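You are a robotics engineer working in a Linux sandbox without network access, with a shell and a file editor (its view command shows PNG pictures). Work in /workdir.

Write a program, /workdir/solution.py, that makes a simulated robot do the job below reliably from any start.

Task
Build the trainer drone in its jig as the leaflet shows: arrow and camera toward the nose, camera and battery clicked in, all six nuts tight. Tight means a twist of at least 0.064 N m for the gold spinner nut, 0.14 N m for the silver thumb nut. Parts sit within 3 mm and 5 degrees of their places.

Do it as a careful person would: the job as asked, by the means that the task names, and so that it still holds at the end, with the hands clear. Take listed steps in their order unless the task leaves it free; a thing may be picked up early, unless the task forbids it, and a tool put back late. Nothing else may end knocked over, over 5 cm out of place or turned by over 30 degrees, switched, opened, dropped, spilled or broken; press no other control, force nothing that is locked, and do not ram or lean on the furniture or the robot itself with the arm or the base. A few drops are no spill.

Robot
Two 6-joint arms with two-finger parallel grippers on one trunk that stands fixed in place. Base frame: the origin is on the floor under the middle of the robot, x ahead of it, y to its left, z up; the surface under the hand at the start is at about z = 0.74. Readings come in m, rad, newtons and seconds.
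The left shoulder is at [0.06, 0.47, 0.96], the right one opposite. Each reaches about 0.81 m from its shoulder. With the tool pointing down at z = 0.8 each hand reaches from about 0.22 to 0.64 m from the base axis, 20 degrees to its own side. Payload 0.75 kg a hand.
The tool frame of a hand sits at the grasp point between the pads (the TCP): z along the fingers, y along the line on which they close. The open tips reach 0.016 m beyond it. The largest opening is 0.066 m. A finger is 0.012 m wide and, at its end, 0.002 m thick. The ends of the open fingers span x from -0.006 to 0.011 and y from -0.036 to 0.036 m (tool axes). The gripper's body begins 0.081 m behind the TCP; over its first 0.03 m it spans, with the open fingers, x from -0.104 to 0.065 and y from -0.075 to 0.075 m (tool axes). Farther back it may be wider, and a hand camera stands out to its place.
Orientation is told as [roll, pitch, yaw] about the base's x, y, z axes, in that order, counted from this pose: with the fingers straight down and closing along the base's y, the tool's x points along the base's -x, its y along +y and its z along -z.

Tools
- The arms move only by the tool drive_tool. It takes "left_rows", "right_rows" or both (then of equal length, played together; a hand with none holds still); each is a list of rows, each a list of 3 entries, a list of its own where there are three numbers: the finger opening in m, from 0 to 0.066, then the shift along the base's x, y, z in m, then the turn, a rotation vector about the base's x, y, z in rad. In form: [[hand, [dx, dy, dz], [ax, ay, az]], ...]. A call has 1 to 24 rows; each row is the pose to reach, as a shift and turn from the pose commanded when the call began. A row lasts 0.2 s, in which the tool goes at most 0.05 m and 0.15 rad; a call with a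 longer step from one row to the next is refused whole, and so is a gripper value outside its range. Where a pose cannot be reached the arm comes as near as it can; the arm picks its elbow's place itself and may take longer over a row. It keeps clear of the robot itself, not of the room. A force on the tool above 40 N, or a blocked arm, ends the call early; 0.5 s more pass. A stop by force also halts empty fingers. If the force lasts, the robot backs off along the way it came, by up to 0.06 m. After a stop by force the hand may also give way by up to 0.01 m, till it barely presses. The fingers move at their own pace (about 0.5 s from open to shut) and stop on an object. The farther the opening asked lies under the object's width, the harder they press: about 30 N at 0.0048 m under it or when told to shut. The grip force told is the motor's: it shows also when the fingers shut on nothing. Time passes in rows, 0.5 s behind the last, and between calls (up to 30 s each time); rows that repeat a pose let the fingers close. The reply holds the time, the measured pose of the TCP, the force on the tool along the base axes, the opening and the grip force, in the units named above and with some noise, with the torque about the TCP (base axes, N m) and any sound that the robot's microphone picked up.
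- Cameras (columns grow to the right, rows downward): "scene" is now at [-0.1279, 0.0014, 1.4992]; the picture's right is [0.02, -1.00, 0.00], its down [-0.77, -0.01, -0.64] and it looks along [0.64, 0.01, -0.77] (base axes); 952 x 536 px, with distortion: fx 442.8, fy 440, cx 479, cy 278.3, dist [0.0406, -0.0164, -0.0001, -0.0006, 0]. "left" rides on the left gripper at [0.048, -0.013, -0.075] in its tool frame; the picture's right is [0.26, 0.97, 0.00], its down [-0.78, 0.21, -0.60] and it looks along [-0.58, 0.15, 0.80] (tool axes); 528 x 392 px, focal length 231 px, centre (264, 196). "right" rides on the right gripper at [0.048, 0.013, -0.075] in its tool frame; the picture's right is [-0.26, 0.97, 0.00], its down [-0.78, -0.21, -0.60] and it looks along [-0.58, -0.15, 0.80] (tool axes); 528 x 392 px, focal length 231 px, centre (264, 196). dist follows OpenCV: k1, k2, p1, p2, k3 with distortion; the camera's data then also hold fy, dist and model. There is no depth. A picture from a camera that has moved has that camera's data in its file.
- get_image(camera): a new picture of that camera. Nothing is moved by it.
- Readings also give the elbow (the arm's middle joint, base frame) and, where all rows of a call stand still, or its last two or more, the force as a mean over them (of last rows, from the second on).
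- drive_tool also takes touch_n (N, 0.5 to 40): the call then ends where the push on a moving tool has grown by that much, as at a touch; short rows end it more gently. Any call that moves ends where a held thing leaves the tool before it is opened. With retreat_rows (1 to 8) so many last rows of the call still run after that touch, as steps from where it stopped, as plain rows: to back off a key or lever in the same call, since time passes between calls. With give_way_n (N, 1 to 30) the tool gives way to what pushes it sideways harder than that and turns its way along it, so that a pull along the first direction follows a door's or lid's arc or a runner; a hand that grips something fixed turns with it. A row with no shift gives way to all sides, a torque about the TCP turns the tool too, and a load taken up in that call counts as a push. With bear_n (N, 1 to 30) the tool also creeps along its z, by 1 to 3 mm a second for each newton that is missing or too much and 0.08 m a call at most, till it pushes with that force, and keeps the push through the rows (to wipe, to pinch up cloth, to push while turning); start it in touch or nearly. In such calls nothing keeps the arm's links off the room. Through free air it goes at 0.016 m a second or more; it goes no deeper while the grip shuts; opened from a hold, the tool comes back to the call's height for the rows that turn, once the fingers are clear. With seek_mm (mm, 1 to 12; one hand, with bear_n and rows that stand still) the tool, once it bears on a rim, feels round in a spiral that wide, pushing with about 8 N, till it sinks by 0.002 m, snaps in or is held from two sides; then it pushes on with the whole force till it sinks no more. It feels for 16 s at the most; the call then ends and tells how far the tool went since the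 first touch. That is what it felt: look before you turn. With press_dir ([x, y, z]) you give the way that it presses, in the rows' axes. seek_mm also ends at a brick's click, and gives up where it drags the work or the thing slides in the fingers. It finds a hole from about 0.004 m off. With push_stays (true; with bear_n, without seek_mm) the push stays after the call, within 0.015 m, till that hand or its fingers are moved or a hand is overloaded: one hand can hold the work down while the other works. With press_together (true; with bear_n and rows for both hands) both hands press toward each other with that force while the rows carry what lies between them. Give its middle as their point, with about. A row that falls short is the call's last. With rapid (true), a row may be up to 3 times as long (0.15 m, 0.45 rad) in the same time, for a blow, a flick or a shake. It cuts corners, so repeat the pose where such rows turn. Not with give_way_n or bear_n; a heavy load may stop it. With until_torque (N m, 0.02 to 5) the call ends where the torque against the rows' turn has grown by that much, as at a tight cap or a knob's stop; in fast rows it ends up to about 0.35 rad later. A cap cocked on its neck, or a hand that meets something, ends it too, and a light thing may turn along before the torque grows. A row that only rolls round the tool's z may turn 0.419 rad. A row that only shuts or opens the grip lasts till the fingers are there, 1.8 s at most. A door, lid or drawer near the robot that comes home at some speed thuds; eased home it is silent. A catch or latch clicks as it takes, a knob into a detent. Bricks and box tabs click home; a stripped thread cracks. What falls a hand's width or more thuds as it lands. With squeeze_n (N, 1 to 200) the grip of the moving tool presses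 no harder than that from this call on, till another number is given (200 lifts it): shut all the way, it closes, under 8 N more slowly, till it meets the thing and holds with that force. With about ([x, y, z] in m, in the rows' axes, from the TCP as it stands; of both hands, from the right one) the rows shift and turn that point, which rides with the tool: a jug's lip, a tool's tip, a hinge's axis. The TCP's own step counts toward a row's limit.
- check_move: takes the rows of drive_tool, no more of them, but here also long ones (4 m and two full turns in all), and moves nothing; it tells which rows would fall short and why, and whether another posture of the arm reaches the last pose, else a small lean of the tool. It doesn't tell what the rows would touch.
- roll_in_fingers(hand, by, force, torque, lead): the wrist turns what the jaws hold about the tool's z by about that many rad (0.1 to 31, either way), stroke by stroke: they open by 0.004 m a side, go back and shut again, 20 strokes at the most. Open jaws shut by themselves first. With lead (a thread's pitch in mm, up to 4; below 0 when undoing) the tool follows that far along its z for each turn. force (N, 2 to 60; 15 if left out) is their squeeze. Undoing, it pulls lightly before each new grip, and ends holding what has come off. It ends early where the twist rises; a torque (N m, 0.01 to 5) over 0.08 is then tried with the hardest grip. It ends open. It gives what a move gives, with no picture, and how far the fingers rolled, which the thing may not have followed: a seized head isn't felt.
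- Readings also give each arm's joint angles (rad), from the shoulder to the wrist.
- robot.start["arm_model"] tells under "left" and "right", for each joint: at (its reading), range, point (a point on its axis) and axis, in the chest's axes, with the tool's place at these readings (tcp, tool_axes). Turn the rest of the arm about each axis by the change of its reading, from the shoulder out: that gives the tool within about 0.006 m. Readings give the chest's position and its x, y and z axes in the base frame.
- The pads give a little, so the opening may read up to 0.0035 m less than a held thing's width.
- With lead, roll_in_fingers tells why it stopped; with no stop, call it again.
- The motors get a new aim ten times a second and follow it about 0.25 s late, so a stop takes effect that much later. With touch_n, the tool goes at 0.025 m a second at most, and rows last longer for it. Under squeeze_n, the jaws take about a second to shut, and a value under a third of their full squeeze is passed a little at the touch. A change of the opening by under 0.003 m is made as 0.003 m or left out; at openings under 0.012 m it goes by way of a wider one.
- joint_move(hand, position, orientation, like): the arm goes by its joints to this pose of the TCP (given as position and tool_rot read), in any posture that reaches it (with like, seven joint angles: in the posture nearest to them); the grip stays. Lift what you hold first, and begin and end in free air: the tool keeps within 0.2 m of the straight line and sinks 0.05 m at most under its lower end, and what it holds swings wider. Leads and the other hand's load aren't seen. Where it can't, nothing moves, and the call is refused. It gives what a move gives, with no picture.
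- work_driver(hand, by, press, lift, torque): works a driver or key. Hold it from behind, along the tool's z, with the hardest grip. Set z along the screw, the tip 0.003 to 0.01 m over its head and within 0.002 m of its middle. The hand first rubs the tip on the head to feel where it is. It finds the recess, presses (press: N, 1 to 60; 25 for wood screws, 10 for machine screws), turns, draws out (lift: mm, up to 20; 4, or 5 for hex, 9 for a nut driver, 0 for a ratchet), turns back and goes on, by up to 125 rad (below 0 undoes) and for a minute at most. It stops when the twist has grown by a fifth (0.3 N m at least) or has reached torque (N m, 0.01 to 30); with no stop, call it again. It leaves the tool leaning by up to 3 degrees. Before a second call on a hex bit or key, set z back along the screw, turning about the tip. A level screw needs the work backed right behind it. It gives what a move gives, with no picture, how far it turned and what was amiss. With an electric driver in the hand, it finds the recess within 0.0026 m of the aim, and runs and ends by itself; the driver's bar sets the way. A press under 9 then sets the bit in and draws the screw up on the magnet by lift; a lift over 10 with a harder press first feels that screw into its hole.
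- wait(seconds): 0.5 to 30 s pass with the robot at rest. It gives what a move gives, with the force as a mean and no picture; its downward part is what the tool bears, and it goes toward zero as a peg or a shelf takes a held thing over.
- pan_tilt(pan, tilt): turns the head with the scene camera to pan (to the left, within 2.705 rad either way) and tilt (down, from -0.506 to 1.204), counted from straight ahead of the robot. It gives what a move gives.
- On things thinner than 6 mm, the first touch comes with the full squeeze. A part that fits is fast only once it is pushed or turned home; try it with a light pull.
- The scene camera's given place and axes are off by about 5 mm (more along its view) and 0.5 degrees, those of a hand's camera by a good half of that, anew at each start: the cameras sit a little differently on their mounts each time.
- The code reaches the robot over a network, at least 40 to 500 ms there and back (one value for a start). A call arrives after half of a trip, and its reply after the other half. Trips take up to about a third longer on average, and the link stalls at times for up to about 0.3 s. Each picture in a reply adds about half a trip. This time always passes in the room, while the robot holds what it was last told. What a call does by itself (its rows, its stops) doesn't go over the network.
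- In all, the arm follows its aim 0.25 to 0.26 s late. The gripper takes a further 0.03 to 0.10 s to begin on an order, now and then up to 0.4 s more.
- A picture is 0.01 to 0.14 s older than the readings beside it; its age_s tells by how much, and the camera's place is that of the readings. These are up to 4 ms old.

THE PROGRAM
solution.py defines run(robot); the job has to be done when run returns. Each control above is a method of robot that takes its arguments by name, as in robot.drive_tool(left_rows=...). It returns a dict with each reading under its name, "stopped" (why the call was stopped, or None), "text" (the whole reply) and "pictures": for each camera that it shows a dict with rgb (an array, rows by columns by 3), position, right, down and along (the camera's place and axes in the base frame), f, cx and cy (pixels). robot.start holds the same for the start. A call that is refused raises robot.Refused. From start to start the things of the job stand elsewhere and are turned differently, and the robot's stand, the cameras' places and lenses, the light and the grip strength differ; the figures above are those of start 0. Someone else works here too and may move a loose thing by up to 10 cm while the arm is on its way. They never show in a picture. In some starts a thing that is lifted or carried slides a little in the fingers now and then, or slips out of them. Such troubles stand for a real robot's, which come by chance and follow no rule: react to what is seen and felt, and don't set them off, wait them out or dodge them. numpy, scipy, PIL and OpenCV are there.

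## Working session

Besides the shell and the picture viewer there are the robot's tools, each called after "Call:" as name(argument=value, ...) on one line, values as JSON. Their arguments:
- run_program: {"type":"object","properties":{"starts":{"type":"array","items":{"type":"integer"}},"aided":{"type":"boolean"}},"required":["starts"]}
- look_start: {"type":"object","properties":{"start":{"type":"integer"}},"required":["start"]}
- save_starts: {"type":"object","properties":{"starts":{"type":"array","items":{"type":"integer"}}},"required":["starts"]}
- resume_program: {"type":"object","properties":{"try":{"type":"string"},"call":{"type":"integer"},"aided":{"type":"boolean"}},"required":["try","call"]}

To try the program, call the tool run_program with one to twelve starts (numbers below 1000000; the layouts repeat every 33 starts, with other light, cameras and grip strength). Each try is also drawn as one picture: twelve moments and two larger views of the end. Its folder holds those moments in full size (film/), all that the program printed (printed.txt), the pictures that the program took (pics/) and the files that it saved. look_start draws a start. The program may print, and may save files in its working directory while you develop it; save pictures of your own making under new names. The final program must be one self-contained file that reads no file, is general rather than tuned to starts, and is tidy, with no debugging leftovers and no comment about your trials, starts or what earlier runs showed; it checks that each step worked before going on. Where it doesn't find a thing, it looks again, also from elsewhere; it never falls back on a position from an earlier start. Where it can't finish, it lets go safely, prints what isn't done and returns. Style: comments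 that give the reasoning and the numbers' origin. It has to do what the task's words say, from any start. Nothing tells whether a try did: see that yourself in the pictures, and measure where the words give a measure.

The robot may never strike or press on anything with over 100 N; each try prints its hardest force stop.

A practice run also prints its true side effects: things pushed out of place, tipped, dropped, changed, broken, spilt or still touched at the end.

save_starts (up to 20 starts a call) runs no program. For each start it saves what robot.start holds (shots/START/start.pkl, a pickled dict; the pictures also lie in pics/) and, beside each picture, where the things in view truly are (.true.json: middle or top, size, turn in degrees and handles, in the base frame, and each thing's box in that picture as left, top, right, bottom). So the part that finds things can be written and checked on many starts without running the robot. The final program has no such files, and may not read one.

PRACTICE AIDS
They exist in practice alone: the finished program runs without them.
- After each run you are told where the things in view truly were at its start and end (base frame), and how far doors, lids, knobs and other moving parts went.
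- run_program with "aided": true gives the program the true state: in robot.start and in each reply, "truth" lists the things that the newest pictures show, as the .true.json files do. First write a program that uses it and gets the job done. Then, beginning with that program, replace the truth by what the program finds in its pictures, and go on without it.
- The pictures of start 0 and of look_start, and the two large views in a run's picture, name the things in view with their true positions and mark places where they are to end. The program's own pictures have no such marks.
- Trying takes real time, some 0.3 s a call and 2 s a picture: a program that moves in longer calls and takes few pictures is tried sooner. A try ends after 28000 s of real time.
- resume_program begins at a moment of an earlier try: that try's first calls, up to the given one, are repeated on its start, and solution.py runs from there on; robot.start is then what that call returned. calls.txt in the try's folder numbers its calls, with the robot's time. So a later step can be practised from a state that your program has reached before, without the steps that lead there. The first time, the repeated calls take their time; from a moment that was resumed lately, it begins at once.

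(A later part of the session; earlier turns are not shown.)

```bash
cd /workdir/dev; cat plan.py; cat x3.py x5.py x6.py dlog.py
```

```text
from bench import *
#--
HOVER = 0.05
# The jig is screwed to the bench this far behind its front edge. Before that edge stands the robot's own deck.
BENCH_FRONT = 0.243
OWN_DECK = Shape([box(0, 195, -800, 800, 700, 840, BLACK)]), np.eye(4)


def skin(low, high, spacing):
    """Points all over the sides and the first end of a four-sided loft."""
    low, high = np.array(low, float), np.array(high, float)
    u, v, w = (np.linspace(0, 1, int(length / spacing) + 2) for length in (
        norm(high[1] - high[0]), norm(high[3] - high[0]), norm(high[0] - low[0])))
    u, v, w = (x.reshape(-1, 1) for x in np.meshgrid(u, v, w))
    c = low[:, None] * (1 - w) + high[:, None] * w
    points = (c[0] * (1 - u) + c[1] * u) * (1 - v) + (c[3] * (1 - u) + c[2] * u) * v
    return points[((u % 1 == 0) | (v % 1 == 0) | (w == 0)).ravel()] * MM


def hand_points():
    """Points on the hand in the tool's frame, and with which finger each moves (1, -1, or 0 for none).

    The blocks are the rail, the unused camera, the wrist and the hand's camera, each grown by 3 mm.
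    """
    rings = [[(x0, y0, z), (x1, y0, z), (x1, y1, z), (x0, y1, z)] for z, x0, x1, y0, y1 in FINGER_SECTIONS]
    finger = np.vstack([skin(a, b, spacing) for a, b, spacing in zip(rings, rings[1:], (4.5, 7, 9, 10))])
    blocks = np.vstack([skin(*([(x0, -y, z), (x1, -y, z), (x1, y, z), (x0, y, z)] for z in (z0, z1)), spacing)
                        for x0, x1, y, z0, z1, spacing in ((-40, 28, 78, -72, -108, 9), (-107, -52, 24, -78, -133, 9),
                                                           (-38, 38, 33, -108, -200, 20), (34, 62, 26, -61, -89, 9))])
    sides = np.r_[np.ones(len(finger)), -np.ones(len(finger)), np.zeros(len(blocks))]
    return np.vstack([finger, finger * (1, -1, 1), blocks]).astype(np.float32), sides.astype(np.float32)


HAND, FINGER_SIDE = hand_points()
CORNERS = np.unique((HAND @ np.array([(x, y, z) for x in (-2, -1, -0.3, 0.3, 1, 2) for y in (-0.3, 0.3) for z in (1,)]).T).argmax(0))


def hand_at(tools, openings, some=slice(None)):
    """The hand's points for a stack of tool poses."""
    tools = np.asarray(tools, np.float32)
    spread = np.multiply.outer(np.broadcast_to(openings, len(tools)) / 2, FINGER_SIDE[some]).astype(np.float32)
    return HAND[some] @ tools[:, :3, :3].transpose(0, 2, 1) + tools[:, None, :3, 3] + spread[..., None] * tools[:, None, :3, 1]


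class Room:
    """A map of how high things stand on the bench, in cells of 1 mm. Hands come and go from above."""

    CORNER, CELLS = np.array([0.1, -0.8]), np.array([950, 1600])

    def __init__(self, bodies):
        self.maps = {0: np.full(self.CELLS, TABLE, np.float32)}
        for shape, T in bodies + [OWN_DECK]:
            for (low, high, _, _), normals, offsets in zip(shape.solids, shape.normals, shape.offsets):
                corners = apply(T, np.vstack([low, high]))
                cells = np.rint((corners[:, :2] - self.CORNER) / MM).astype(np.int32)
                (i0, j0), (i1, j1) = np.clip([cells.min(0), cells.max(0) + 1], 0, self.CELLS)
                if i0 == i1 or j0 == j1:
                    continue
                inside = np.zeros((i1 - i0, j1 - j0), np.uint8)
                cv2.fillConvexPoly(inside, cv2.convexHull((cells - (i0, j0))[:, ::-1].astype(np.int32)), 1)
                x, y = np.ogrid[i0:i1, j0:j1]
                x, y, top = x * MM + self.CORNER[0] - T[0, 3], y * MM + self.CORNER[1] - T[1, 3], corners[:, 2].max()
                for n, offset in zip(normals @ T[:3, :3].T, offsets):
                    if n[2] > 0.2:
                        top = np.minimum(top, T[2, 3] + (offset - n[0] * x - n[1] * y) / n[2])
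                patch = self.maps[0][i0:i1, j0:j1]
                np.maximum(patch, top * inside, out=patch)

    def headroom(self, points, margin):
        """The least height of each set of points above all that lies within margin (mm) of them."""
        if margin not in self.maps:
            self.maps[margin] = cv2.dilate(self.maps[0], cv2.getStructuringElement(cv2.MORPH_ELLIPSE, (2 * margin + 1,) * 2))
        i, j = (np.clip((points[..., k] - np.float32(self.CORNER[k] - MM / 2)) * np.float32(1 / MM), 0, self.CELLS[k] - 1)
                .astype(np.int32) for k in (0, 1))
        return (points[..., 2] - self.maps[margin][i, j]).min(-1)


class Grips:
    """All ways to hold a kind: the tool's poses in the part's frame, turned round each hold's closing axis."""

    def __init__(self, kind):
        rows = []
        for centre, axis, width, cost in kind.holds:
            ahead = -UP if abs(axis[2]) < 0.5 else np.array([1.0, 0, 0])
            for angle in np.radians(np.arange(-180, 180, 6)):
                z = rot(axis * angle) @ ahead
                R = np.column_stack([np.cross(axis, z), axis, z])
                if any((lie @ z)[2] < -0.45 for lie in kind.rests + kind.falls if abs(lie[2] @ axis) < 0.5) or z[2] < -0.45:
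                    rows.append((pose(R, centre - R @ PAD), centre, width, cost))
        T, centre, width, cost = (np.array(column) for column in zip(*rows))
        # The open fingers and the rest of the hand have to keep off the part itself.
        free = np.ones(len(T), bool)
        for first in range(0, len(T), 100):
            points = hand_at(T[first:first + 100], width[first:first + 100] + 6 * MM)
            for ball, normals, offsets in zip(kind.shape.balls, kind.shape.normals, kind.shape.offsets):
                grip, point = np.nonzero(((points - ball[:3].astype(np.float32)) ** 2).sum(-1) < (ball[3] + MM) ** 2)
                free[first + grip[(points[grip, point] @ normals.T - offsets).max(1) < 0.3 * MM]] = False
        self.T, self.centre, self.width, self.cost = T[free], centre[free], width[free], cost[free]


GRIPS = {}


def grips_of(kind):
    if kind not in GRIPS:
        GRIPS[kind] = Grips(kind)
    return GRIPS[kind]


def strain(hand, tools):
    """A cost for how near each pose takes the arm to its limits; infinite beyond them."""
    q = hand.joints_for(tools)
    slack = np.minimum(q - LOWEST, HIGHEST - q) / (0.2, 0.08, 0.35, 0.3, 0.3, 0.15)
    return np.where(reachable(q), (np.maximum(0, 1 - slack) ** 2).sum(-1), np.inf)


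def ease(hand, kind, T, exact=False):
    """The cost of each grip on a part at pose T, the things round it aside.

    Where the place has to be exact, it also counts how flat the camera looks at it, and whether the camera shows
    the points that have to fit.
    """
    grips = grips_of(kind)
    tools = T @ grips.T
    cost = np.full(len(tools), np.inf)
    k = np.flatnonzero((tools[:, 2, 2] < -0.5) & (abs(tools[:, 2, 1]) < 0.6) & ((grips.cost < ROUGH) | (not exact)))
    k = k[hand_at(tools[k], grips.width[k], CORNERS)[..., 2].min(1, initial=9) > TABLE - 0.5 * MM]
    tools = tools[k]
    above = tools + np.outer(np.r_[UP, 0], [0, 0, 0, max(HOVER, exact * (kind.entry + 0.015))])
    flat = 1 - unit(tools[:, :3, :3] @ (hand.mount[:3, 3] - PAD))[:, 2]
    cost[k] = (grips.cost[k] / 2 + np.maximum(strain(hand, tools), strain(hand, above))
               + 1.5 * (1 + tools[:, 2, 2]) + (1.5 if exact else 0.5) * flat)
    if exact:
        seen = ((kind.marks - grips.T[k, None, :3, 3]) @ grips.T[k, :3, :3] - hand.mount[:3, 3]) @ hand.mount[:3, :3]
        u, v = (seen[..., axis] / np.maximum(seen[..., 2], MM) * 231 for axis in (0, 1))
        # The shut fingers fill the picture from 35 px above its middle down, but for the gap between them.
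        hidden = (abs(u) > 250) | (v < -185) | ((v > -35 + 0.3 * abs(u)) & (abs(u) > 20))
        cost[k] += 1.2 * hidden.mean(1)
    return cost


def crowding(room, tools, width):
    """A cost for how near the hand, its fingers open by 4 mm a side or shut, comes to things; infinite if it touches."""
    cost = np.zeros(len(tools))
    for first in range(0, len(tools), 100):
        k = slice(first, first + 100)
        points = np.hstack([hand_at(tools[k], width[k] + 8 * MM), hand_at(tools[k], width[k], slice(0, 2 * (FINGER_SIDE > 0).sum(), 2))])
        cost[k] = sum(price * (room.headroom(points, margin) < -0.5 * MM) for margin, price in ((3, 1.0), (6, 0.4), (10, 0.15)))
        cost[k][room.headroom(points, 1) < -0.5 * MM] = np.inf
    return cost


def cheapest(kind, cost, places, batch=60, most=900):
    """The grip that costs least once the crowding at some places, each a room and the part's pose in it, is added."""
    grips, best, pick = grips_of(kind), np.inf, None
    order = np.argsort(cost)[:most]
    order = order[np.isfinite(cost[order])]
    for first in range(0, len(order), batch):
        k = order[first:first + batch]
        total = cost[k]
        for room, T in places:
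            k, total = k[total < best], total[total < best]
            total = total + crowding(room, T @ grips.T[k], grips.width[k])
        if len(k) and total.min() < best:
            best, pick = total.min(), k[total.argmin()]
    return best, pick


class Move:
    """One carry: a hand takes a part with a grip and sets it down at a pose."""

    def __init__(self, cost, hand, grip, goal, final):
        self.cost, self.hand, self.grip, self.goal, self.final = cost, hand, grip, goal, final


def direct(hands, part, seats, room, penalty):
    """The best way to take a part straight to one of its seats."""
    moves = []
    for hand in hands:
        take = ease(hand, part.kind, part.T) + penalty
        for seat in seats:
            cost, grip = cheapest(part.kind, take + ease(hand, part.kind, seat, True), [(room, part.T), (room, seat)])
            moves.append(Move(cost, hand, grip, seat, True))
    return min(moves, key=lambda move: move.cost)


def resting_places(kind, room, jig, count=10):
    """Free spots of the bench, spread out and as near as may be to where both hands reach, each with a cost."""
    spots = np.stack(np.meshgrid(np.arange(0.26, 0.62, 0.01), np.arange(-0.45, 0.451, 0.01)), -1).reshape(-1, 2)
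    far = np.max([norm(spots - shoulder[:2]) for shoulder in SHOULDER.values()], 0)
    outline = np.vstack([kind.shape.a[::len(kind.shape.a) // 40 + 1], kind.shape.core])
    places = []
    for R in kind.rests:
        lying = np.array([kind.resting(rot_z(yaw) @ R) for yaw in np.radians(np.arange(0, 360, 30 if kind.fold < 2 else 15))])
        free, roomy = np.zeros((2, len(spots), len(lying)), bool)
        for k, T in enumerate(lying):
            points = (apply(T, outline) * (1, 1, 0) + np.pad(spots, ((0, 0), (0, 1)), constant_values=TABLE)[:, None])
            feet = apply(T, kind.shape.a)
            front = spots[:, 0] + feet[feet[:, 2] < TABLE + 0.5 * MM, 0].min()
            free[:, k] = (room.headroom(points, 6) > -0.5 * MM) & (front > jig[0, 3] - BENCH_FRONT + 0.025)
            roomy[:, k] = room.headroom(points, 20) > -0.5 * MM
        worth = np.where(free.any(1), 0.3 * free.mean(1) + 0.2 * (free & roomy).mean(1) - 3 * far, -np.inf)
        for _ in range(count):
            i = worth.argmax()
            places += [(shifted(T, (*spots[i], 0)), 0.3 * ~ok) for T, ok in zip(lying[free[i]], roomy[i][free[i]])]
            worth[norm(spots - spots[i]) < 0.055] = -np.inf
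    return places


def by_relay(hands, part, seats, room, jig, penalty):
    """The best first carry of a way that sets the part down on the bench and takes it up anew.

    Where one such stop is not enough, it is the carry that brings the part nearest to being taken on.
    """
    kind, ways = part.kind, []
    take = {hand: ease(hand, kind, part.T) + penalty for hand in hands}
    give = {(hand, i): ease(hand, kind, seat, True) for hand in hands for i, seat in enumerate(seats)}
    grips = grips_of(kind)
    for table, poses in ((take, [part.T] * len(hands)), (give, seats * len(hands))):
        for cost, T in zip(table.values(), poses):
            k = np.flatnonzero(np.isfinite(cost))
            cost[k] += crowding(room, T @ grips.T[k], grips.width[k])
    give = {hand: np.min([cost for (h, _), cost in give.items() if h is hand], 0) for hand in hands}
    onward = min(hands, key=lambda hand: give[hand].min())
    for T, tight in resting_places(kind, room, jig):
        here = {hand: ease(hand, kind, T) for hand in hands}
        first, second = (min(((table[hand] + here[hand]).min(), k) for k, hand in enumerate(hands)) for table in (take, give))
        stuck = 8 + 5 * norm(T[:2, 3] - SHOULDER[onward.side][:2]) + 2 * (T[2, 2] < 0.9)
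        ways.append((first[0] + min(second[0], stuck) + tight, tight, stuck, T, here))
    best = Move(np.inf, None, None, None, False)
    for bound, tight, stuck, T, here in sorted(ways, key=lambda way: way[0]):
        if bound >= best.cost - 0.1:
            break
        onward_cost = min(min(cheapest(kind, give[hand] + here[hand], [(room, T)], most=120)[0] for hand in hands), stuck)
        for hand in hands:
            cost, grip = cheapest(kind, take[hand] + here[hand], [(room, T)], most=120)
            if cost + onward_cost + tight < best.cost:
                best = Move(cost + onward_cost + tight, hand, grip, T, False)
    return best


def next_move(hands, part, seats, room, jig, penalty=0.0):
    """A stop on the way costs time and adds a chance of dropping the part, which is worth about 1.5."""
    straight = direct(hands, part, seats, room, penalty)
    if straight.cost < 3.0:
        return straight
    stop = by_relay(hands, part, seats, room, jig, penalty)
    return straight if straight.cost < stop.cost + 1.5 else stop


def seats_in(jig):
    """The leaflet's steps in their order, each a kind and where it goes. The jig's x runs to the tail."""
    def at(x, y, z, degrees=0):
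        return jig @ pose(rot_z(math.radians(degrees)), np.array([x, y, z]) * MM)

    arms, clamp = DECK + PLATE, DECK + PLATE + BAR
    tray, prop = clamp + TUBE, arms + MOTOR
    motors = {d: MOTOR_X * rot_z(math.radians(d))[:2, 0] for d in (45, -45, 135, -135)}
    return ([(BOTTOM, at(0, 0, DECK))]
            + [(GREY_ARM if abs(d) < 90 else RED_ARM, at(0, 0, arms, d)) for d in motors]
            + [(CLAMP_PLATE, at(0, 0, clamp)), (CAMERA, at(SOCKET_X, 0, arms)), (BOARD, at(0, 0, clamp + 2)), (TRAY, at(0, 0, tray))]
            + [(THUMB_NUT, at(x, 0, tray + PLATE)) for x in (STUD_X, -STUD_X)] + [(BATTERY, at(0, 0, tray + PLATE))]
            + [(BLUE_PROP if d in (45, -135) else WHITE_PROP, at(*xy, prop)) for d, xy in motors.items()]
            + [(SPINNER, at(*xy, prop + HUB)) for xy in motors.values()])


def alike(kind, seat):
    """All poses in which a part does as well as in a seat. A propeller or a nut may be turned anyhow."""
    count = kind.fold if kind.fold in (1, 2) else 24
    return [seat @ pose(rot_z(2 * math.pi * k / count)) for k in range(count)]
from build import *
import dlog,traceback,contextlib,time,os
np.set_printoptions(precision=4,suppress=True,linewidth=200)
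def run(robot,resume=None,stop=None,then=None):
    dlog.S.on=True;dlog.S.stop=stop;robot=dlog.Proxy(robot)
    with contextlib.redirect_stdout(open('out.txt','w')):
        try:
            if resume: b=dlog.restore('/workdir/runs/'+resume,robot);b.__dict__.setdefault('last_seen',{});[h.__dict__.setdefault('doubt',2.) for h in b.hands]
            else:
                b=Builder(robot);b.set_up();b.survey()
                log('missing',[k.name for k in KIT if b.missing(k)])
            (then or Builder.build)(b)
        except dlog.Done: pass
        except Exception: print(traceback.format_exc())
from screw import *
import dlog
def T(name,seat):
    t=[t for t in dlog.S.truth if name in t['name'] and norm(np.array(t['centre'][:2])-seat[:2,3])<.06]
    return t and (t[0]['foot_top_z'],t[0]['yaw'],t[0]['tilt'])
class Job:
    def __init__(s,b,nut,seat):
        s.b,s.nut,s.seat=b,nut,seat
        s.hand,tools=longest_stroke(b.hands,b.room(nut),nut.kind,seat)
        s.sweep=math.radians(4*(len(tools)-1));log('stroke',s.hand.side,math.degrees(s.sweep),math.degrees(math.acos(-tools[0][2,2])))
        s.tools=tools[np.unique(np.r_[np.arange(0,len(tools),2),len(tools)-1])];s.error=np.eye(4)
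        s.open=NUTS[nut.kind][1]+.007;s.hand.opening=s.open+.004
        b.travel(s.hand,shifted(s.tools[0],(s.height+.02)*UP));s.look()
        s.hand.follow(s.hand.line(s.hand.tool_at(s.path()[0]),.05),free=False)
    @property
    def height(s): return s.nut.T[2,3]-s.seat[2,3]
    def path(s): return s.hand.joints_for(s.error@pose(None,s.height*UP)@s.tools)
    def look(s):
        b,nut=s.b,s.nut;shot=s.hand.look()
        s.error=b.locate(shot,b.host(nut.kind,s.seat),nut.middle,s.error)
        others=[(p.kind.shape,s.error@p.T) for p in b.fixtures[:1]+b.built if p is not nut]
        N,m,l=fit([shot],nut.kind.shape,s.error@nut.T,others,[.3*MM,.3*MM,2*MM,.003,.003,.001],(5,3,2))
        note('nut',shot,[(nut.kind.shape,N)],others)
        h0=s.height;nut.T=shifted(s.seat,(inv(s.error@s.seat)@N)[2,3]*UP)
        log('nut',h0*1e3,'->',s.height*1e3,show(inv(s.error@s.seat)@N),m,l,T('nut',s.seat),T('battery plate',s.seat))
    def stroke(s,squeeze,**o):
        hand=s.hand;q=s.path();ahead,back=hand.leads(q)[0],hand.leads(q[::-1])[0]
        st=hand.send([0.0]+ahead+[ahead[-1],s.open]+back+[back[-1],hand.idle(q[0])],squeeze_n=squeeze,**o)
        s.nut.T=shifted(s.nut.T,-min(max(s.height,0),PITCH*s.sweep/2/math.pi*.85)*UP)
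        log('  stroke',squeeze,apply(hand.T,PAD)*1e3-apply(hand.tool_at(q[0]),PAD)*1e3,hand.width*1e3,f'clock {dlog.S.clock:.0f}')
        return st
    def down(s,leave,squeeze=10):
        for k in range(12):
            s.look()
            if s.height<leave+.2*MM: break
            for i in range(math.ceil(min(s.height-leave,1.6*MM)/PITCH*2*math.pi/s.sweep)): s.stroke(squeeze)
    def leave(s):
        s.hand.go(shifted(s.hand.T,.04*UP))
def put(b,hand,seat):
    load=hand.load;seen=b.engage(hand,seat,.009);hand.go(shifted(seen,.002*UP)@inv(load.T),.04,free=False);log("down",show(inv(seen)@hand.T@load.T))
    return drop(b,hand,seat)
def drop(b,hand,seat):
    kind=hand.load.kind;b.let_go(hand);hand.go(shifted(hand.T,.04*UP));nut=Part(kind,shifted(seat,.0055*UP));b.built.append(nut);return nut
def fetch(b,kind,seat):
    while True:
        part=min((p for p in b.loose if p.kind is kind),key=lambda p:norm(p.middle-seat[:3,3]))
        move=next_move(b.hands,part,alike(kind,seat),b.room(part),b.jig);b.inspect(move.hand,part)
        move=next_move(b.hands,part,alike(kind,seat),b.room(part),b.jig);log('move',kind.name,move.hand.side,move.cost,move.final)
        b.take(move.hand,part,move.grip);b.move=move;mark(b,'held')
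        if move.final: return put(b,move.hand,move.goal)
        b.set_down(move.hand,move.goal)
def first(b):
    S=seats_in(b.jig);nut=drop(b,b.move.hand,S[9][1])
    j=Job(b,nut,S[9][1]);j.down(.0012);j.leave();mark(b,'rear')
    nut=fetch(b,THUMB_NUT,S[10][1]);mark(b,'front on')
    j=Job(b,nut,S[10][1]);j.down(.0006);j.leave();mark(b,'front')
def creep(b):
    S=seats_in(b.jig);nut=drop(b,b.move.hand,S[9][1])
    hand,tools=longest_stroke(b.hands,b.room(nut),nut.kind,S[9][1]);tools=pose(None,.06*UP)@tools
    b.travel(hand,tools[6]);q=hand.q;fr=hand.lag(q,np.zeros(6))-hand.lag(q,np.ones(6));log('fr',fr*1e3,'sag',hand.lag(q,np.zeros(6))*1e3,hand.trim*1e3)
    def watch(tag,aim):
        t0=dlog.S.clock;hand.send([aim]);log(tag,f'{dlog.S.clock-t0:.1f}',((hand.q-q)*1e3).round(1))
        for w in (.5,.5,1,2,4,8):
            hand.take(b.robot.wait(seconds=w));log('   ',f'{dlog.S.clock-t0:.1f}',((hand.q-q)*1e3).round(1))
    watch('idle',hand.idle(q));watch('+.8',hand.idle(q)+.8*fr);watch('-.4',hand.idle(q)-.4*fr);watch('+3',hand.idle(q)+3*fr);watch('-3',hand.idle(q)-3*fr)
    Q=hand.joints_for(tools[::2])
    def rep(tag,goal): log(tag,((hand.q-goal)*1e3).round(1),((apply(hand.T,PAD)-apply(hand.tool_at(goal),PAD))*1e3).round(1))
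    hand.follow(hand.line(hand.tool_at(Q[0])));rep('start',Q[0])
    for k in (0,1,2,0,1,2):
        for path in (Q,Q[::-1]):
            a,way=hand.leads(path);hand.send(a+[a[-1]]*k+[hand.idle(path[-1])]);rep(f'rep{k} {way[1]}',path[-1])
def data(b):
    import pickle
    S=seats_in(b.jig);nut=drop(b,b.move.hand,S[9][1]);D=[];rng=np.random.default_rng(1);hand=b.move.hand;hand.trim[:]=0
    def mv(tag,path,rep,idle):
        q0=hand.q;a,way=hand.leads(np.vstack([q0,path]));a=a+[a[-1]]*rep+[hand.idle(path[-1])]*idle;hand.send(a);r=hand.reply
        D.append(dict(tag=tag,q0=q0,goal=path[-1],way=way,aim=a[-1],q=hand.q,rep=rep,idle=idle,w=np.r_[r[hand.side+'_wrist_force'],r[hand.side+'_ft_torque']],off=hand.offsets,side=hand.side,e=apply(hand.T,PAD)-apply(hand.tool_at(path[-1]),PAD)))
    for d,lean in ((.69,.7),(.65,.62),(.6,.5),(.5,.3),(.38,0)):
        R=tool_turn(.5,lean);G=pose(R,SHOULDER['right']*(1,1,0)+(d*math.cos(.3),d*math.sin(.3),.83)-R@PAD)
        b.travel(hand,shifted(G,.02*UP));hand.trim[:]=0
        for k in range(5):
            for rep,idle in ((2,1),(1,0),(2,0)):
                g=shifted(G,np.r_[rng.normal(size=2)*.001,0])
                mv(('up',d),hand.line(shifted(g,.015*UP),.04),rep,idle);mv(('down',d),hand.line(g,.04),rep,idle)
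    hand,tools=longest_stroke(b.hands,b.room(nut),nut.kind,S[9][1]);tools=pose(None,.06*UP)@tools;Q=hand.joints_for(tools[::2]);b.travel(hand,tools[0]);hand.trim[:]=0
    for k in range(5):
        for rep,idle in ((2,1),(1,0),(2,0)):
            mv(('fwd',0),Q[1:],rep,idle);mv(('back',0),Q[-2::-1],rep,idle)
    pickle.dump(D,open('D.pkl','wb'))
def taus(b):
    hand=b.hands[0];q=park(hand);q[4]=1.2
    for j in range(6):
        out=[]
        for s in (1,-1,1,-1):
            g=q.copy();g[j]+=s*(.2 if j not in(0,1,2) else .15);T=forward(hand.side,g-hand.offsets)
            if s==1 and not out:
                g0=q.copy();g0[j]-=(g-q)[j];hand.send([g0]*4)
            r=b.robot.drive_tool(left_rows=[[.066,(T[:3,3]-hand.aim[:3,3]).tolist(),turn_of(T[:3,:3]@hand.aim[:3,:3].T).tolist()]],rapid=True);hand.aim=T
            t0=r['clock'];hand.take(r);a=hand.q[j];hand.take(b.robot.wait(seconds=.5));out.append(s*(hand.q[j]-a)*1e3)
        log(j,np.array(out))
from screw import *
from x5 import put,drop,fetch
import dlog
def down(b,nut,seat,leave):
    r=Runner(b,nut,seat);r.approach()
    for k in range(10):
        if r.height<leave+.2*MM: break
        r.turn(min(r.height-leave,1.6*MM)/PITCH,10);r.look()
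    r.leave();return r
def first(b):
    S=seats_in(b.jig);nut=drop(b,b.move.hand,S[9][1])
    down(b,nut,S[9][1],.0012);mark(b,'rear')
    nut=fetch(b,THUMB_NUT,S[10][1]);mark(b,'front on')
    down(b,nut,S[10][1],.0006);mark(b,'front')
def spiral(hand,goal,r=.002,n=16):
    a=np.arange(1,n+1)/n
    return hand.joints_for(np.array([shifted(goal,r*min(1,2*(1-s))*np.array([math.cos(4*math.pi*s),math.sin(4*math.pi*s),0])) for s in a]))
def trials(b,name='nut',offs=((0,0),(1.5,0),(0,1.5),(-1.5,0),(0,-1.5),(2.5,0),(0,2.5),(-2.5,0),(0,-2.5),(3.5,0),(0,3.5))):
    hand=b.move.hand;seat=b.move.goal;load=hand.load;kind=load.kind;host=b.host(kind,seat);error=np.eye(4)
    tool=lambda h,a=0:shifted(error@seat,h*UP+a)@inv(load.T)
    def rep(tag):
        hand.look();log(tag,((apply(hand.T@load.T,kind.mates)-apply(error@seat,kind.mates)).ravel()*1e3).round(1),hand.width*1e3,truth(name,seat))
    b.travel(hand,tool(kind.entry+.015));error=b.sight(hand,host,error);hand.go(tool(kind.entry+.004),.05);error=b.sight(hand,host,error)
    for o in offs:
        a=np.r_[o,0]*MM;above=tool(kind.entry+.004,a)
        hand.go(above,.04);rep(f'above {o}')
        hand.follow(hand.line(tool(kind.entry-.009,a),.03),free=False);rep('  peck')
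        hand.follow(spiral(hand,tool(kind.entry-.011)),free=False);rep('  wiggle')
        hand.go(tool(kind.entry+.006),.03,free=False)

def torque(b):
    S=seats_in(b.jig);nut=put(b,b.move.hand,b.move.goal);mark(b,'front on')
    down(b,nut,S[10][1],.0006);mark(b,'front')
    def strokes(nut,seat,squeezes):
        r=Runner(b,nut,seat);r.approach()
        for sq in squeezes:
            r.stroke(sq);r.look()
        r.leave()
    strokes(b.built[-2],S[9][1],[6]*5);mark(b,'rear snug')
    strokes(nut,S[10][1],[6]*6+[10]*3+[15]*3);mark(b,'front 15')
    strokes(nut,S[10][1],[20]*3+[25]*3+[200]*4);mark(b,'front 30')
"""development only: logging, overlay pictures, checkpoints"""
import numpy as np,pickle,sys,time,math
class S: calls=0;n=0;on=False;truth={};clock=0;pics=True;stop=None
def show(T):
    from geo import turn_of
    return '['+' '.join(f'{x*1e3:.1f}' for x in T[:3,3])+' | '+' '.join(f'{math.degrees(x):.1f}' for x in turn_of(T))+']'
def log(*a):
    if S.on: print(f'{S.calls:4d}',*[f'{x:.2f}' if isinstance(x,float) else np.round(x,3) if isinstance(x,np.ndarray) else x for x in a],flush=True)
def note(tag,view,bodies,others=[]):
    if not(S.on and S.pics): return
    S.n+=1;import copy
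    v=dict(rgb=view.rgb,white=view.white,T=view.T,f=view.f,centre=view.centre,size=view.size)
    import os;os.makedirs('notes',exist_ok=True)
    from parts import KIT,JIG,RACK,PEG_BOARD,LEAFLET
    names={id(k.shape):k.name for k in list(KIT)+[JIG,RACK,PEG_BOARD,LEAFLET]}
    enc=lambda L:[(names.get(id(s)) or s.solids,T) for s,T in L]
    pickle.dump((v,enc(bodies),enc(others)),open(f'notes/{S.calls:04d}_{S.n:04d}_{tag.replace(" ","-")}.pkl','wb'))
class P(pickle.Pickler):
    def persistent_id(s,o):
        if type(o).__name__=='Kind': return ('kind',o.name)
        if type(o).__name__=='Proxy': return ('robot',0)
class U(pickle.Unpickler):
    def persistent_load(s,p):
        from parts import KIT,JIG,RACK,PEG_BOARD,LEAFLET
        return s.robot if p[0]=='robot' else {k.name:k for k in list(KIT)+[JIG,RACK,PEG_BOARD,LEAFLET]}[p[1]]
class Done(BaseException): pass
def mark(b,tag):
    if not S.on: return
    import os;os.makedirs('marks',exist_ok=True)
    P(open(f'marks/{S.calls}.pkl','wb')).dump(b);log('MARK',tag,f'clock {S.clock:.0f} cpu {time.process_time():.0f}')
    if S.stop and S.stop(b,tag): raise Done
def restore(path,robot):
    u=U(open(path,'rb'));u.robot=robot;S.calls=int(path.split('/')[-1][:-4]);return u.load()
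class Proxy:
    def __init__(s,r): s.r=r;s.start=r.start;s.Refused=r.Refused;s.f=open('replies.txt','w')
    def __getattr__(s,name):
        def call(**k):
            S.calls+=1
            try: o=getattr(s.r,name)(**k)
            except s.r.Refused as e: log('REFUSED',name,e);raise
            S.clock=o.get('clock',S.clock)
            if o.get('truth'): S.truth=o['truth']
            if name!='get_image': s.f.write(f'--- {S.calls} {name} { {a:b for a,b in k.items() if "rows" not in a} }\n{o["text"]}\n');s.f.flush()
            if o.get('stopped'): log('STOP',name,o['stopped'])
            for l in o['text'].split('\n'):
                if 'heard' in l: log('SOUND',l)
            return o
        return call
def truth(name,seat,near=.06):
    t=sorted([t for t in S.truth if name in t['name']],key=lambda t:math.dist(t['centre'][:2],seat[:2,3]))
    return t and math.dist(t[0]['centre'][:2],seat[:2,3])<near and (t[0]['foot_top_z'],t[0]['yaw'],t[0]['tilt']) or ''
```

```bash
cd /workdir/dev; cat bench.py calib.py
```

```text
from calib import *
#--


class Part:
    def __init__(self, kind, T, match=1.0):
        self.kind, self.T, self.match = kind, T, match

    @property
    def body(self):
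        return self.kind.shape, self.T

    @property
    def middle(self):
        return apply(self.T, self.kind.shape.middle)

    @property
    def foot(self):
        """How high its lowest corner is above the table."""
        return apply(self.T, np.vstack([self.kind.shape.a, self.kind.shape.b]))[:, 2].min() - TABLE

    def sunk_in(self, other, depth):
        """The share of this part that lies deeper than depth in another."""
        if norm(self.middle - other.middle) > self.kind.shape.radius + other.kind.shape.radius:
            return 0.0
        return (other.kind.shape.distance(apply(inv(other.T) @ self.T, self.kind.shape.core)) < -depth).mean()

    def clashes(self, other):
        """Whether two sightings take up the same room, so that one of them is false."""
        if other.kind not in KIT or self.kind not in KIT:
            return self.sunk_in(other, 1.5 * MM) > 0.4
        twins = self.kind is other.kind and norm(self.middle - other.middle) < 0.3 * self.kind.shape.radius
        return twins or max(self.sunk_in(other, -1.5 * MM), other.sunk_in(self, -1.5 * MM)) > 0.3


def nearby(parts, point, radius):
    return [part.body for part in parts if norm(part.middle - point) < radius + part.kind.shape.radius]


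def best_views(views, kind, T, count):
    """The views that show most of a part, and largest."""
    points, middle = apply(T, kind.shape.core), apply(T, kind.shape.middle)
    worth = np.array([v.shows(v.pixels(points)).mean() ** 2 * v.f / norm(v.eye - middle) for v in views])
    return [views[i] for i in np.argsort(-worth)[:count] if worth[i] > 0.35 * worth.max()]


def slid(T, kind, view, lift):
    """A pose moved along a view's line of sight, so that it lies higher by lift and looks much the same."""
    ray = view.eye - apply(T, kind.shape.middle)
    return shifted(T, ray * lift / ray[2])


def leeway(kind, raised=False):
    """How far a lying part may be from a guess: flat on the table, unless it may lie on other things."""
    return np.array([0.01, 0.01, 0.008, 0.12, 0.12, 0.2]) if kind.slants or raised else FLAT


def agreement(views, kind, T, others):
    """How well a pose matches in each view, allowing for the millimetre or two by which the views disagree."""
    fits = [fit([view], kind.shape, T, others, [0.0015] * 3 + [0.02] * 3, (3, 2), 150) for view in views]
    return sum(match * length for _, match, length in fits) / max(1e-6, sum(length for _, _, length in fits))


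def look_for(kind, views, turns, near, span, others, lifts=(0,)):
    """The best fit of a kind that lies within span of a sighting, and higher than that by one of the lifts."""
    views = best_views(views, kind, near, 3)
    middle = apply(near, kind.shape.middle)
    patch = views[0].cropped(middle, span + 1.2 * kind.shape.radius) if views else None
    if patch is None:
        return Part(kind, near, 0.0)
    finder, sd = Finder(patch), leeway(kind, len(lifts) > 1)
    lift = middle[2] - apply(kind.resting(near[:3, :3]), kind.shape.middle)[2]
    guesses = [guess for R in turns for guess in finder.guesses(kind, R, middle[:2], span + 0.8 * kind.shape.radius, 4, lift)]
    guesses = [near] + [T for _, T in sorted(guesses, key=lambda guess: -guess[0])
                        if norm(apply(T, kind.shape.middle) - middle) < 1.5 * span + 0.3 * kind.shape.radius][:4]
    fits = sorted((fit(views[:1], kind.shape, T, others, sd, (5, 2), 150) for T in guesses), key=lambda x: -x[1])
    found = []
    for T, match, _ in fits[:3]:
        if match > 0.85 * fits[0][1] and all(gap(T, part.T)[1] > 0.3 for part in found):
            T = max((fit(views, kind.shape, slid(T, kind, views[0], dz), others, sd, (6, 3), 100) for dz in lifts),
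                    key=lambda x: x[1])[0]
            found.append(Part(kind, T, agreement(views, kind, T, others)))
    return max(found, key=lambda part: part.match, default=Part(kind, near, 0.0))


def recognise(kind, wanted, finder, views, turns, centre, span, known):
    """Spots parts of a kind in one picture, checks them in the others, and returns the best that are new."""
    parts = [part for part in known if part.kind in KIT]
    fixtures = [part for part in known if part.kind not in KIT]
    apart = 0.5 if kind.shape.radius > 0.05 else 9
    guesses = sorted((guess for R in turns for guess in finder.guesses(kind, R, centre, span, 4 * wanted + 2, apart=apart)),
                     key=lambda guess: -guess[0])
    sightings = []
    for _, T in guesses[:4 * wanted + 4]:
        T, match, _ = fit([finder.view], kind.shape, T, nearby(parts, T[:3, 3], 0.1), leeway(kind), (4, 2), 150)
        if match > 0.3 and not any(Part(kind, T).clashes(other) for other in parts):
            sightings.append(Part(kind, T, match))
    tried, checked, found = [], [], []
    for seen in sorted(sightings, key=lambda part: -part.match):
        sure = sum(part.match > kind.sure + 0.05 for part in checked) >= wanted
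        if sure or len(tried) > 2 * wanted or any(seen.clashes(other) for other in tried + checked):
            continue
        lifts = (0, 0.007, 0.014, 0.021) if kind.slants else (0, 0.008) if any(
            seen.sunk_in(other, -0.01) > 0 for other in fixtures) else (0,)
        part = look_for(kind, views, turns, seen.T, 0.015, nearby(parts, seen.middle, 0.1), lifts)
        tried.append(seen)
        rivals = [other for other in checked if part.clashes(other)]
        if (part.foot > -(8 if kind.slants else 4) * MM and all(part.match > other.match for other in rivals)
                and not any(part.clashes(other) for other in known)):
            checked = [other for other in checked if other not in rivals] + [part]
    return sorted((part for part in checked if part.match > kind.sure), key=lambda part: -part.match)[:wanted]


def scene_view(robot):
    picture = robot.get_image(camera='scene')['pictures']['scene']
    return View(picture, table_colour(View(picture, 1.0)))


def spot(kind, view, centre, span, sd):
    """The best fit of a large thing in one picture."""
    fits = [fit([view], kind.shape, T, [], sd, (12, 6, 3, 2)) for _, T in Finder(view).guesses(kind, UPRIGHT[0], centre, span, 5)]
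    T, match, _ = max(fits, key=lambda x: x[1], default=(None, 0, 0))
    return Part(kind, T, match) if match > kind.sure else None


class Bench:
    """What is known of the things on the bench."""

    def __init__(self, robot):
        self.robot, self.hands = robot, [Hand(robot, side) for side in SHOULDER]
        self.fixtures, self.loose, self.built, self.last_seen = [], [], [], {}

    @property
    def things(self):
        return self.fixtures + self.built + self.loose

    def missing(self, kind):
        return KIT.get(kind, 1) - sum(part.kind is kind for part in self.things)

    def set_up(self):
        """Finds the jig and the leaflet, and calibrates both arms and the scene camera on the jig."""
        for hand in self.hands:
            hand.jump(park(hand))
        for pan, tilt in ((0, 0.9), (0.15, 1.0), (-0.15, 0.8)):
            self.robot.pan_tilt(pan=pan, tilt=tilt)
            scene = scene_view(self.robot)
            seen = spot(JIG, scene, (0.45, 0), (0.3, 0.45), FLAT)
            if seen:
                break
        else:
            raise Trouble('the jig is not to be seen')
        self.jig, _ = calibrate(self.hands, seen.T)
        self.scene_error = self.jig @ inv(seen.T)
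        scene.T = self.scene_error @ scene.T
        leaflet = spot(LEAFLET, scene, (0.8, 0), (0.25, 0.6), [0.03, 0.03, 0.003, 0.01, 0.03, 0.1])
        self.fixtures = [Part(JIG, self.jig)] + [leaflet] * bool(leaflet)

    def sweep(self, hand, stagger=0.0):
        """Pictures from 0.27 m of all of the bench that a hand reaches."""
        s, shots = MIRROR[hand.side], []
        hand.opening = WIDEST
        for x, y in [(x, 0.36) for x in np.arange(0.27, 0.73, 0.09)] + [(0.66, 0.05), (0.38, 0.05), (0.28, 0.05)]:
            q = outlook(hand, np.array([x + stagger, -s * (y + stagger), TABLE]), 0.27, tool_turn(0.2 * s, 0), (264, 70), TABLE + 0.14)
            if q is not None:
                hand.follow(hand.swing(q))
                shots.append(hand.look())
        hand.follow(hand.swing(park(hand)))
        return shots

    def take_stock(self, kinds, pictures, shots, centre, span):
        """Looks through pictures for the missing parts of some kinds, as they usually lie and then as if fallen."""
        for fallen in (False, True):
            for picture in pictures:
                finder = None
                for kind in kinds:
                    turns = kind.falls if fallen else kind.rests
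                    if self.missing(kind) > 0 and turns:
                        finder = finder or Finder(picture)
                        finder.explained = picture.mask([p.body for p in self.things if p.kind in KIT or p.kind is LEAFLET])
                        found = recognise(kind, self.missing(kind), finder, shots, turns, centre, span, self.things)
                        (self.loose if kind in KIT else self.fixtures).extend(found)

    def survey(self, stagger=0.0):
        shots = [shot for hand in self.hands for shot in self.sweep(hand, stagger)]
        scene = scene_view(self.robot)
        scene.T = self.scene_error @ scene.T
        self.take_stock(list(KIT) + [RACK, PEG_BOARD], [scene] + shots, shots, (0.52, 0), (0.32, 0.72))
from hand import *
from scipy.optimize import least_squares
#--
FLAT = np.array([0.01, 0.01, 0.002, 0.015, 0.015, 0.2])


def fit_mount(hand, shots):
    """Finds where the camera truly sits from the outlines of the fingertips, which move by a known amount."""
    views, outlines = [shot.bare(hand.told_mount) for shot in shots], []
    for view in views:
        o = Outline(view, view.fingers, np.eye(4), [], 100)
        # Only the straight last 34 mm of a finger are modelled well.
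        o.weight = o.weight * (o.points[:, 2] > -18 * MM)
        o.search(24)
        outlines.append(o)
    steps = np.arange(-8, 8.1) * MM
    shifts = np.stack(np.meshgrid(steps, steps, steps), -1).reshape(-1, 3)
    score = -0.5 * (norm(shifts) / 0.003) ** 2
    for o in outlines:
        k = o.weight > 0
        moves = shifts @ o.jacobian(o.points, 0)[k, :3].T
        score += (o.worth[k] * np.exp(-0.5 * ((o.found[k] - moves[..., None]) / 2) ** 2)).max(2).sum(1)
    T, stiffness = pose(None, shifts[score.argmax()]), np.diag(1 / np.array([0.003] * 3 + [0.006] * 3) ** 2)
    for reach in (5, 4, 3, 2, 2):
        H, g = stiffness.copy(), -stiffness @ np.r_[T[:3, 3], turn_of(T)]
        for view in views:
            o = Outline(view, view.fingers, T, [], 300)
            o.search(reach)
            points, spread = apply(T, o.points), 0.4 * reach
            miss, trust = o.pull(points, spread)
            J = o.jacobian(points, T[:3, 3])
            w = trust * o.weight * (o.points[:, 2] > -18 * MM) * min(1.0, o.step / 6) / spread ** 2
            H += J.T @ (J * w[:, None])
            g += J.T @ (miss * w)
        d = np.linalg.solve(H, g)
        T = shifted(turned(T, rot(d[3:]), T[:3, 3]), d[:3])
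    return inv(T) @ hand.told_mount


# How large the errors of an arm may be: the large joints are off by a degree, the wrist's by three.
ARM_ERRORS = np.array([0.025, 0.012, 0.015, 0.06, 0.06, 0.06] + [0.003] * 3 + [0.0015] * 3 + [0.005] * 3)


def fit_arms(hands, sightings, guess):
    """Calibrates the arms so that all sightings of the jig agree, and returns the jig's pose.

    A sighting is a hand, its joints' readings and the jig's pose in the frame of its camera.
    guess is where the scene camera saw the jig.
    """
    def misses(x):
        for hand, errors in zip(hands, x[3:].reshape(-1, 15)):
            hand.calibrate(errors.copy())
        back = inv(pose(rot_z(x[2]), (x[0], x[1], TABLE)))
        E = np.array([back @ hand.tool_at(q + hand.offsets) @ hand.mount @ seen for hand, q, seen in sightings])
        # A sighting is good to some 0.5 mm and 3 mrad, the scene camera to 8 mm and 6 mrad.
        return np.r_[E[:, :3, 3].ravel() / 0.0005, Rotation.from_matrix(E[:, :3, :3]).as_rotvec().ravel() / 0.003,
                     x[3:] / np.tile(ARM_ERRORS, len(hands)), (x[:3] - first[:3]) / (0.008, 0.008, 0.006)]

    first = np.r_[guess[:2, 3], yaw_of(guess), np.concatenate([hand.errors for hand in hands])]
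    x = least_squares(misses, first, x_scale=0.01, max_nfev=8).x
    x = least_squares(misses, x, x_scale=0.01, max_nfev=8, loss='soft_l1', f_scale=2.0).x
    return pose(rot_z(x[2]), (x[0], x[1], TABLE))


def park(hand):
    """The joints with the hand drawn in beside the bench, out of the scene camera's and the other hand's way."""
    return hand.joints_for(pose(tool_turn(0.3 * MIRROR[hand.side], 0), SHOULDER[hand.side] + (0.22, 0, 0.03)))


def bearing(hand, point):
    return math.atan2(*(point[:2] - SHOULDER[hand.side][:2])[::-1])


def outlook(hand, target, distance, R, uv, lowest):
    """The joints for a look at a point: the tool turned by R, and leaning out as far as the reach demands."""
    out = bearing(hand, target)
    for lean in np.arange(0, 1.2, 0.05):
        T = hand.viewpoint(target, distance, rot(lean * np.array([math.sin(out), -math.cos(out), 0])) @ R, uv)
        q = hand.joints_for(T)
        if reachable(q) and q[2] > 0.8 and T[2, 3] > lowest:
            return q
    return None


# Looks at the jig that turn every joint: heading, lean and roll (rad), distance (m), and the fingers' opening.
JIG_LOOKS = [(0, 0.45, 0, 0.30, WIDEST), (-0.7, 0.45, 0.2, 0.26, WIDEST), (-1.4, 0.2, -0.3, 0.26, 0.03),
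             (0, 0.75, 0, 0.24, WIDEST), (0, 0.3, 0, 0.20, 0.045), (0.7, 0.45, -0.2, 0.26, WIDEST),
             (1.4, 0.2, 0.3, 0.26, 0.03), (0.3, 0.9, 0, 0.32, WIDEST)]


def calibrate(hands, guess):
    """Has each hand look at the jig from all round. Returns the jig's pose and the pictures."""
    jig, seen, taken = guess, [], []
    for hand in hands:
        s, middle, shots = MIRROR[hand.side], jig[:3, 3] + 0.02 * UP, []
        for heading, lean, roll, distance, opening in JIG_LOOKS:
            R = rot_z(bearing(hand, middle) + s * heading) @ rot_y(-lean) @ rot_x(s * roll) @ DOWN
            q = outlook(hand, middle, distance, R, (264, 90), TABLE + 0.12)
            if q is None:
                continue
            hand.opening = opening
            hand.follow(hand.swing(q))
            shot = hand.look()
            shots.append(shot)
            hand.white = np.median([x.table for x in shots if x.table is not None], 0).astype(np.float32)
            for x in shots:
                x.white = hand.white
            guesses = [jig] + [T for _, T in Finder(shot).guesses(JIG, np.eye(3), jig[:2, 3], 0.16, 2)]
            T, match, _ = max((fit([shot], JIG.shape, T, [], [0.02] * 3 + [0.08] * 3, (10, 6, 3, 2)) for T in guesses),
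                              key=lambda found: found[1])
            if match > 0.5:
                seen.append((hand, shot.joints, inv(shot.T) @ T))
                jig = fit_arms(hands, seen, guess)
        if sum(h is hand for h, _, _ in seen) < 3:
            raise Trouble(f'the {hand.side} hand does not see the jig')
        hand.mount, hand.opening = fit_mount(hand, shots), WIDEST
        jig = fit_arms(hands, seen, guess)
        taken += shots
        hand.follow(hand.swing(park(hand)))
    for shot in taken:
        shot.place()
    return jig, taken
```

```bash
cd /workdir; ls runs/024_start0; tail -5 runs/024_start0/printed.txt 2>/dev/null | cut -c1-600; cat dev/view.py
```

```text
calls.txt
film
film.png
marks
notes
out.txt
pics
printed.txt
replies.txt
solution.py
from shape import *
from paints import *
#--


class View:
    """A picture as from a pinhole camera at pose T, with colours relative to the bare table's."""

    def __init__(self, picture, white, T=None):
        rgb = picture['rgb']
        self.f, self.centre = picture['f'], np.array([picture['cx'], picture['cy']]) - 0.5
        if 'dist' in picture:
            K = np.array([[self.f, 0, self.centre[0]], [0, picture['fy'], self.centre[1]], [0, 0, 1]])
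            pinhole = K.copy()
            pinhole[1, 1] = self.f
            maps = cv2.initUndistortRectifyMap(K, np.array(picture['dist'], float), None, pinhole,
                                               rgb.shape[1::-1], cv2.CV_32FC1)
            rgb = cv2.remap(rgb, *maps, cv2.INTER_CUBIC, borderMode=cv2.BORDER_REPLICATE)
        self.rgb, self.white = rgb, np.float32(white)
        self.size = np.array(rgb.shape[1::-1])
        self.T = camera_pose(picture) if T is None else T
        self.covered = np.zeros(rgb.shape[:2], np.uint8)

    @property
    def eye(self):
        return self.T[:3, 3]

    @property
    def image(self):
        return self.rgb / self.white

    def cropped(self, centre, radius):
        """The part of the picture that shows a ball, or None if there is none."""
        uv = self.pixels(centre + radius * np.array([(x, y, z) for x in (-1, 1) for y in (-1, 1) for z in (-0.4, 0.6)]))
        (u0, v0), (u1, v1) = np.clip([uv.min(0), uv.max(0)], 0, self.size).astype(int)
        if min(u1 - u0, v1 - v0) < 12:
            return None
        view = copy.copy(self)
        view.rgb, view.covered = self.rgb[v0:v1, u0:u1], self.covered[v0:v1, u0:u1]
        view.centre, view.size = self.centre - (u0, v0), np.array([u1 - u0, v1 - v0])
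        return view

    def mask(self, bodies):
        """Marks the pixels that bodies cover."""
        mask = np.zeros(self.rgb.shape[:2], np.uint8)
        for shape, T in bodies:
            for low, high, _, _ in shape.solids:
                corners = apply(T, np.vstack([low, high]))
                if ((corners - self.eye) @ self.T[:3, 2]).min() > 0:
                    uv = np.clip(self.pixels(corners), -9999, 9999)
                    cv2.fillConvexPoly(mask, cv2.convexHull(np.rint(uv).astype(np.int32)), 1)
        return mask

    def pixels(self, points):
        c = (points - self.eye) @ self.T[:3, :3]
        return c[..., :2] / np.maximum(c[..., 2:], 1e-4) * self.f + self.centre

    def rays(self, uv):
        xy = (np.asarray(uv, float) - self.centre) / self.f
        return unit(np.concatenate([xy, np.ones_like(xy[..., :1])], -1)) @ self.T[:3, :3].T

    def at_height(self, uv, z):
        d = self.rays(uv)
        return self.eye + d * (z - self.eye[2]) / np.minimum(d[..., 2:], -1e-3)

    def shows(self, uv, margin=2):
        inside = np.all((uv >= margin) & (uv <= self.size - 1 - margin), -1)
        u, v = np.moveaxis(np.clip(np.rint(uv), 0, self.size - 1).astype(int), -1, 0)
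        return inside & (self.covered[v, u] == 0)

    def colours(self, uv):
        """The colours at a table of image points (rows, columns, 2)."""
        return cv2.remap(self.rgb, uv.astype(np.float32), None, cv2.INTER_LINEAR, borderMode=cv2.BORDER_REPLICATE) / self.white

    def cast(self, bodies, uv):
        """For each pixel: the distance, the body and its solid (-1: none), and the paint seen there."""
        rays = self.rays(uv)
        far = np.full(len(rays), np.inf)
        body, solid, paint = (np.full(len(rays), v) for v in (-1, -1, UNKNOWN))
        for i, (shape, T) in enumerate(bodies):
            to = apply(T, shape.middle) - self.eye
            near = np.flatnonzero(to @ to - (rays @ to) ** 2 < shape.radius ** 2)
            if len(near):
                t, which = shape.cast(apply(inv(T), self.eye), rays[near] @ T[:3, :3])
                hit = t < far[near]
                near, which = near[hit], which[hit]
                far[near], body[near], solid[near], paint[near] = t[hit], i, which, shape.paint[which]
        return far, body, solid, paint


def camera_pose(picture):
    axes = np.array([picture[k] for k in ('right', 'down', 'along')], float).T
    u, _, vt = np.linalg.svd(axes)
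    return pose(u @ vt, picture['position'])


class Outline:
    """Points along the edges of a shape that a view should show, and the image edges found across them."""

    def __init__(self, view, shape, T, others, most):
        eye = apply(inv(T), view.eye)
        front1, front2 = (((eye - shape.a) * n).sum(1) > 0 for n in (shape.n1, shape.n2))
        edge = np.flatnonzero((front1 != front2) | (front1 & shape.sharp))
        a, b = (view.pixels(apply(T, p[edge])) for p in (shape.a, shape.b))
        length = np.minimum(norm(b - a), 600.0) * np.all((np.maximum(a, b) > 0) & (np.minimum(a, b) < view.size), 1)
        ends = np.cumsum(length)
        step = max(1.5, ends[-1] / (3 * most))
        at = np.arange(step / 2, ends[-1], step)
        k = np.searchsorted(ends, at)
        edge, share = edge[k], 1 - (ends[k] - at) / length[k]
        points = shape.a[edge] + (shape.b - shape.a)[edge] * share[:, None]
        across = unit((b - a)[k] @ [[0, -1], [1, 0]])
        uv = view.pixels(apply(T, points))
        keep = np.flatnonzero(view.shows(uv))
        sides = np.vstack([uv[keep] + s * across[keep] for s in (-0.3, 0.3)])
        _, body, solid, paint = (x.reshape(2, -1) for x in view.cast([(shape, T)] + others, sides))
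        own = (body == 0) & (solid == shape.owner[edge[keep]])
        keep, paint = keep[own.any(0)], paint[:, own.any(0)]
        self.view, self.paints, self.step = view, paint, step
        self.edge, self.share = edge[keep], share[keep]
        self.points, self.uv, self.across = points[keep], uv[keep], across[keep]
        # A stripe of paint under 1.5 px wide blurs into its neighbours, and its edges count for little.
        wider = view.cast([(shape, T)] + others, np.vstack([self.uv + s * self.across for s in (-1.5, 1.5)]))[3]
        self.weight = CONTRAST[paint[0], paint[1]] * np.where((wider.reshape(2, -1) == paint).all(0), 1, 0.3)

    def search(self, reach):
        """Keeps, for each point, the few image edges within reach whose two sides suit its paints best."""
        offsets = np.arange(-2 * reach - 4, 2 * reach + 5) / 2
        line = self.uv[:, None] + offsets[:, None] * self.across[:, None]
        along = (self.across @ [[0, -1], [1, 0]])[:, None]
        profile = sum(self.view.colours(line + s * along) for s in (-1, 0, 1)) / 3
        slope = norm(profile[:, 5:-1] + profile[:, 4:-2] - profile[:, 2:-4] - profile[:, 1:-5]) / 2
        before, here, after = slope[:, :-2], slope[:, 1:-1], slope[:, 2:]
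        peak = (here > before) & (here >= after) & self.view.shows(line[:, 4:-4], 1)
        where = offsets[4:-4] + 0.25 * (after - before) / np.maximum(2 * here - before - after, 1e-6)
        behind, ahead = profile[:, 1:-7], profile[:, 7:-1]
        strength = (here / (0.15 + (behind + ahead).mean(2) / 2)) ** 2
        worth = peak * strength / (strength + 0.15 ** 2)
        worth *= suits(behind, self.paints[0][:, None]) * suits(ahead, self.paints[1][:, None])
        best = np.argsort(-worth, 1)[:, :4]
        self.worth, self.found = np.take_along_axis(worth, best, 1), np.take_along_axis(where, best, 1)
        self.found[self.worth == 0] = 0

    def pull(self, points, spread):
        """The mean gap from each projected point to the image edges near it, and the trust in it (0 to 1)."""
        gaps = self.found - ((self.view.pixels(points) - self.uv) * self.across).sum(1)[:, None]
        w = self.worth * np.exp(-0.5 * (gaps / spread) ** 2)
        total = w.sum(1)
        return (w * gaps).sum(1) / (total + 1e-9), total / (total + 0.15)

    def jacobian(self, points, centre):
        """How far the points move across their edges (px) for a shift and a turn about a centre."""
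        c = (points - self.view.eye) @ self.view.T[:3, :3]
        g = np.column_stack([self.across, -(self.across * c[:, :2]).sum(1) / c[:, 2]]) * self.view.f / c[:, 2:]
        g = g @ self.view.T[:3, :3].T
        return np.hstack([g, np.cross(points - centre, g)])


def fit(views, shape, T, others, sd, reaches=(6, 3, 2), most=300, prior=None, pivot=None):
    """Moves a shape from pose T onto the image edges.

    sd (shifts, then turns about the pivot, in the world's axes) is how far it may lie from the prior pose.
    Returns the pose, the share of its outline that was found, and that outline's length in px.
    """
    prior, pivot = T if prior is None else prior, shape.middle if pivot is None else pivot
    stiffness = np.diag(1 / np.square(sd))
    match = length = 0.0
    for reach in reaches:
        outlines = [o for o in (Outline(v, shape, T, others, most) for v in views) if len(o.uv) > 5]
        if not outlines:
            return T, 0.0, 0.0
        for o in outlines:
            o.search(reach)
        for spread in np.geomspace(0.6 * reach, max(0.6, 0.2 * reach), 5):
            centre = apply(T, pivot)
            away = np.r_[centre - apply(prior, pivot), turn_of(T[:3, :3] @ prior[:3, :3].T)]
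            H, g, match, length = stiffness.copy(), -stiffness @ away, 0.0, 0.0
            for o in outlines:
                points = apply(T, o.points)
                gap, trust = o.pull(points, spread)
                J = o.jacobian(points, centre)
                # Neighbouring points share their errors: some 6 px of edge count as one measurement.
                w = trust * o.weight * min(1.0, o.step / 6) / (0.7 * spread) ** 2
                H += J.T @ (J * w[:, None])
                g += J.T @ (gap * w)
                match += trust @ o.weight * o.step
                length += o.weight.sum() * o.step
            d = np.linalg.solve(H, g)
            T = shifted(turned(T, rot(d[3:]), centre), d[:3])
    return T, match / max(length, 1e-6), length
```

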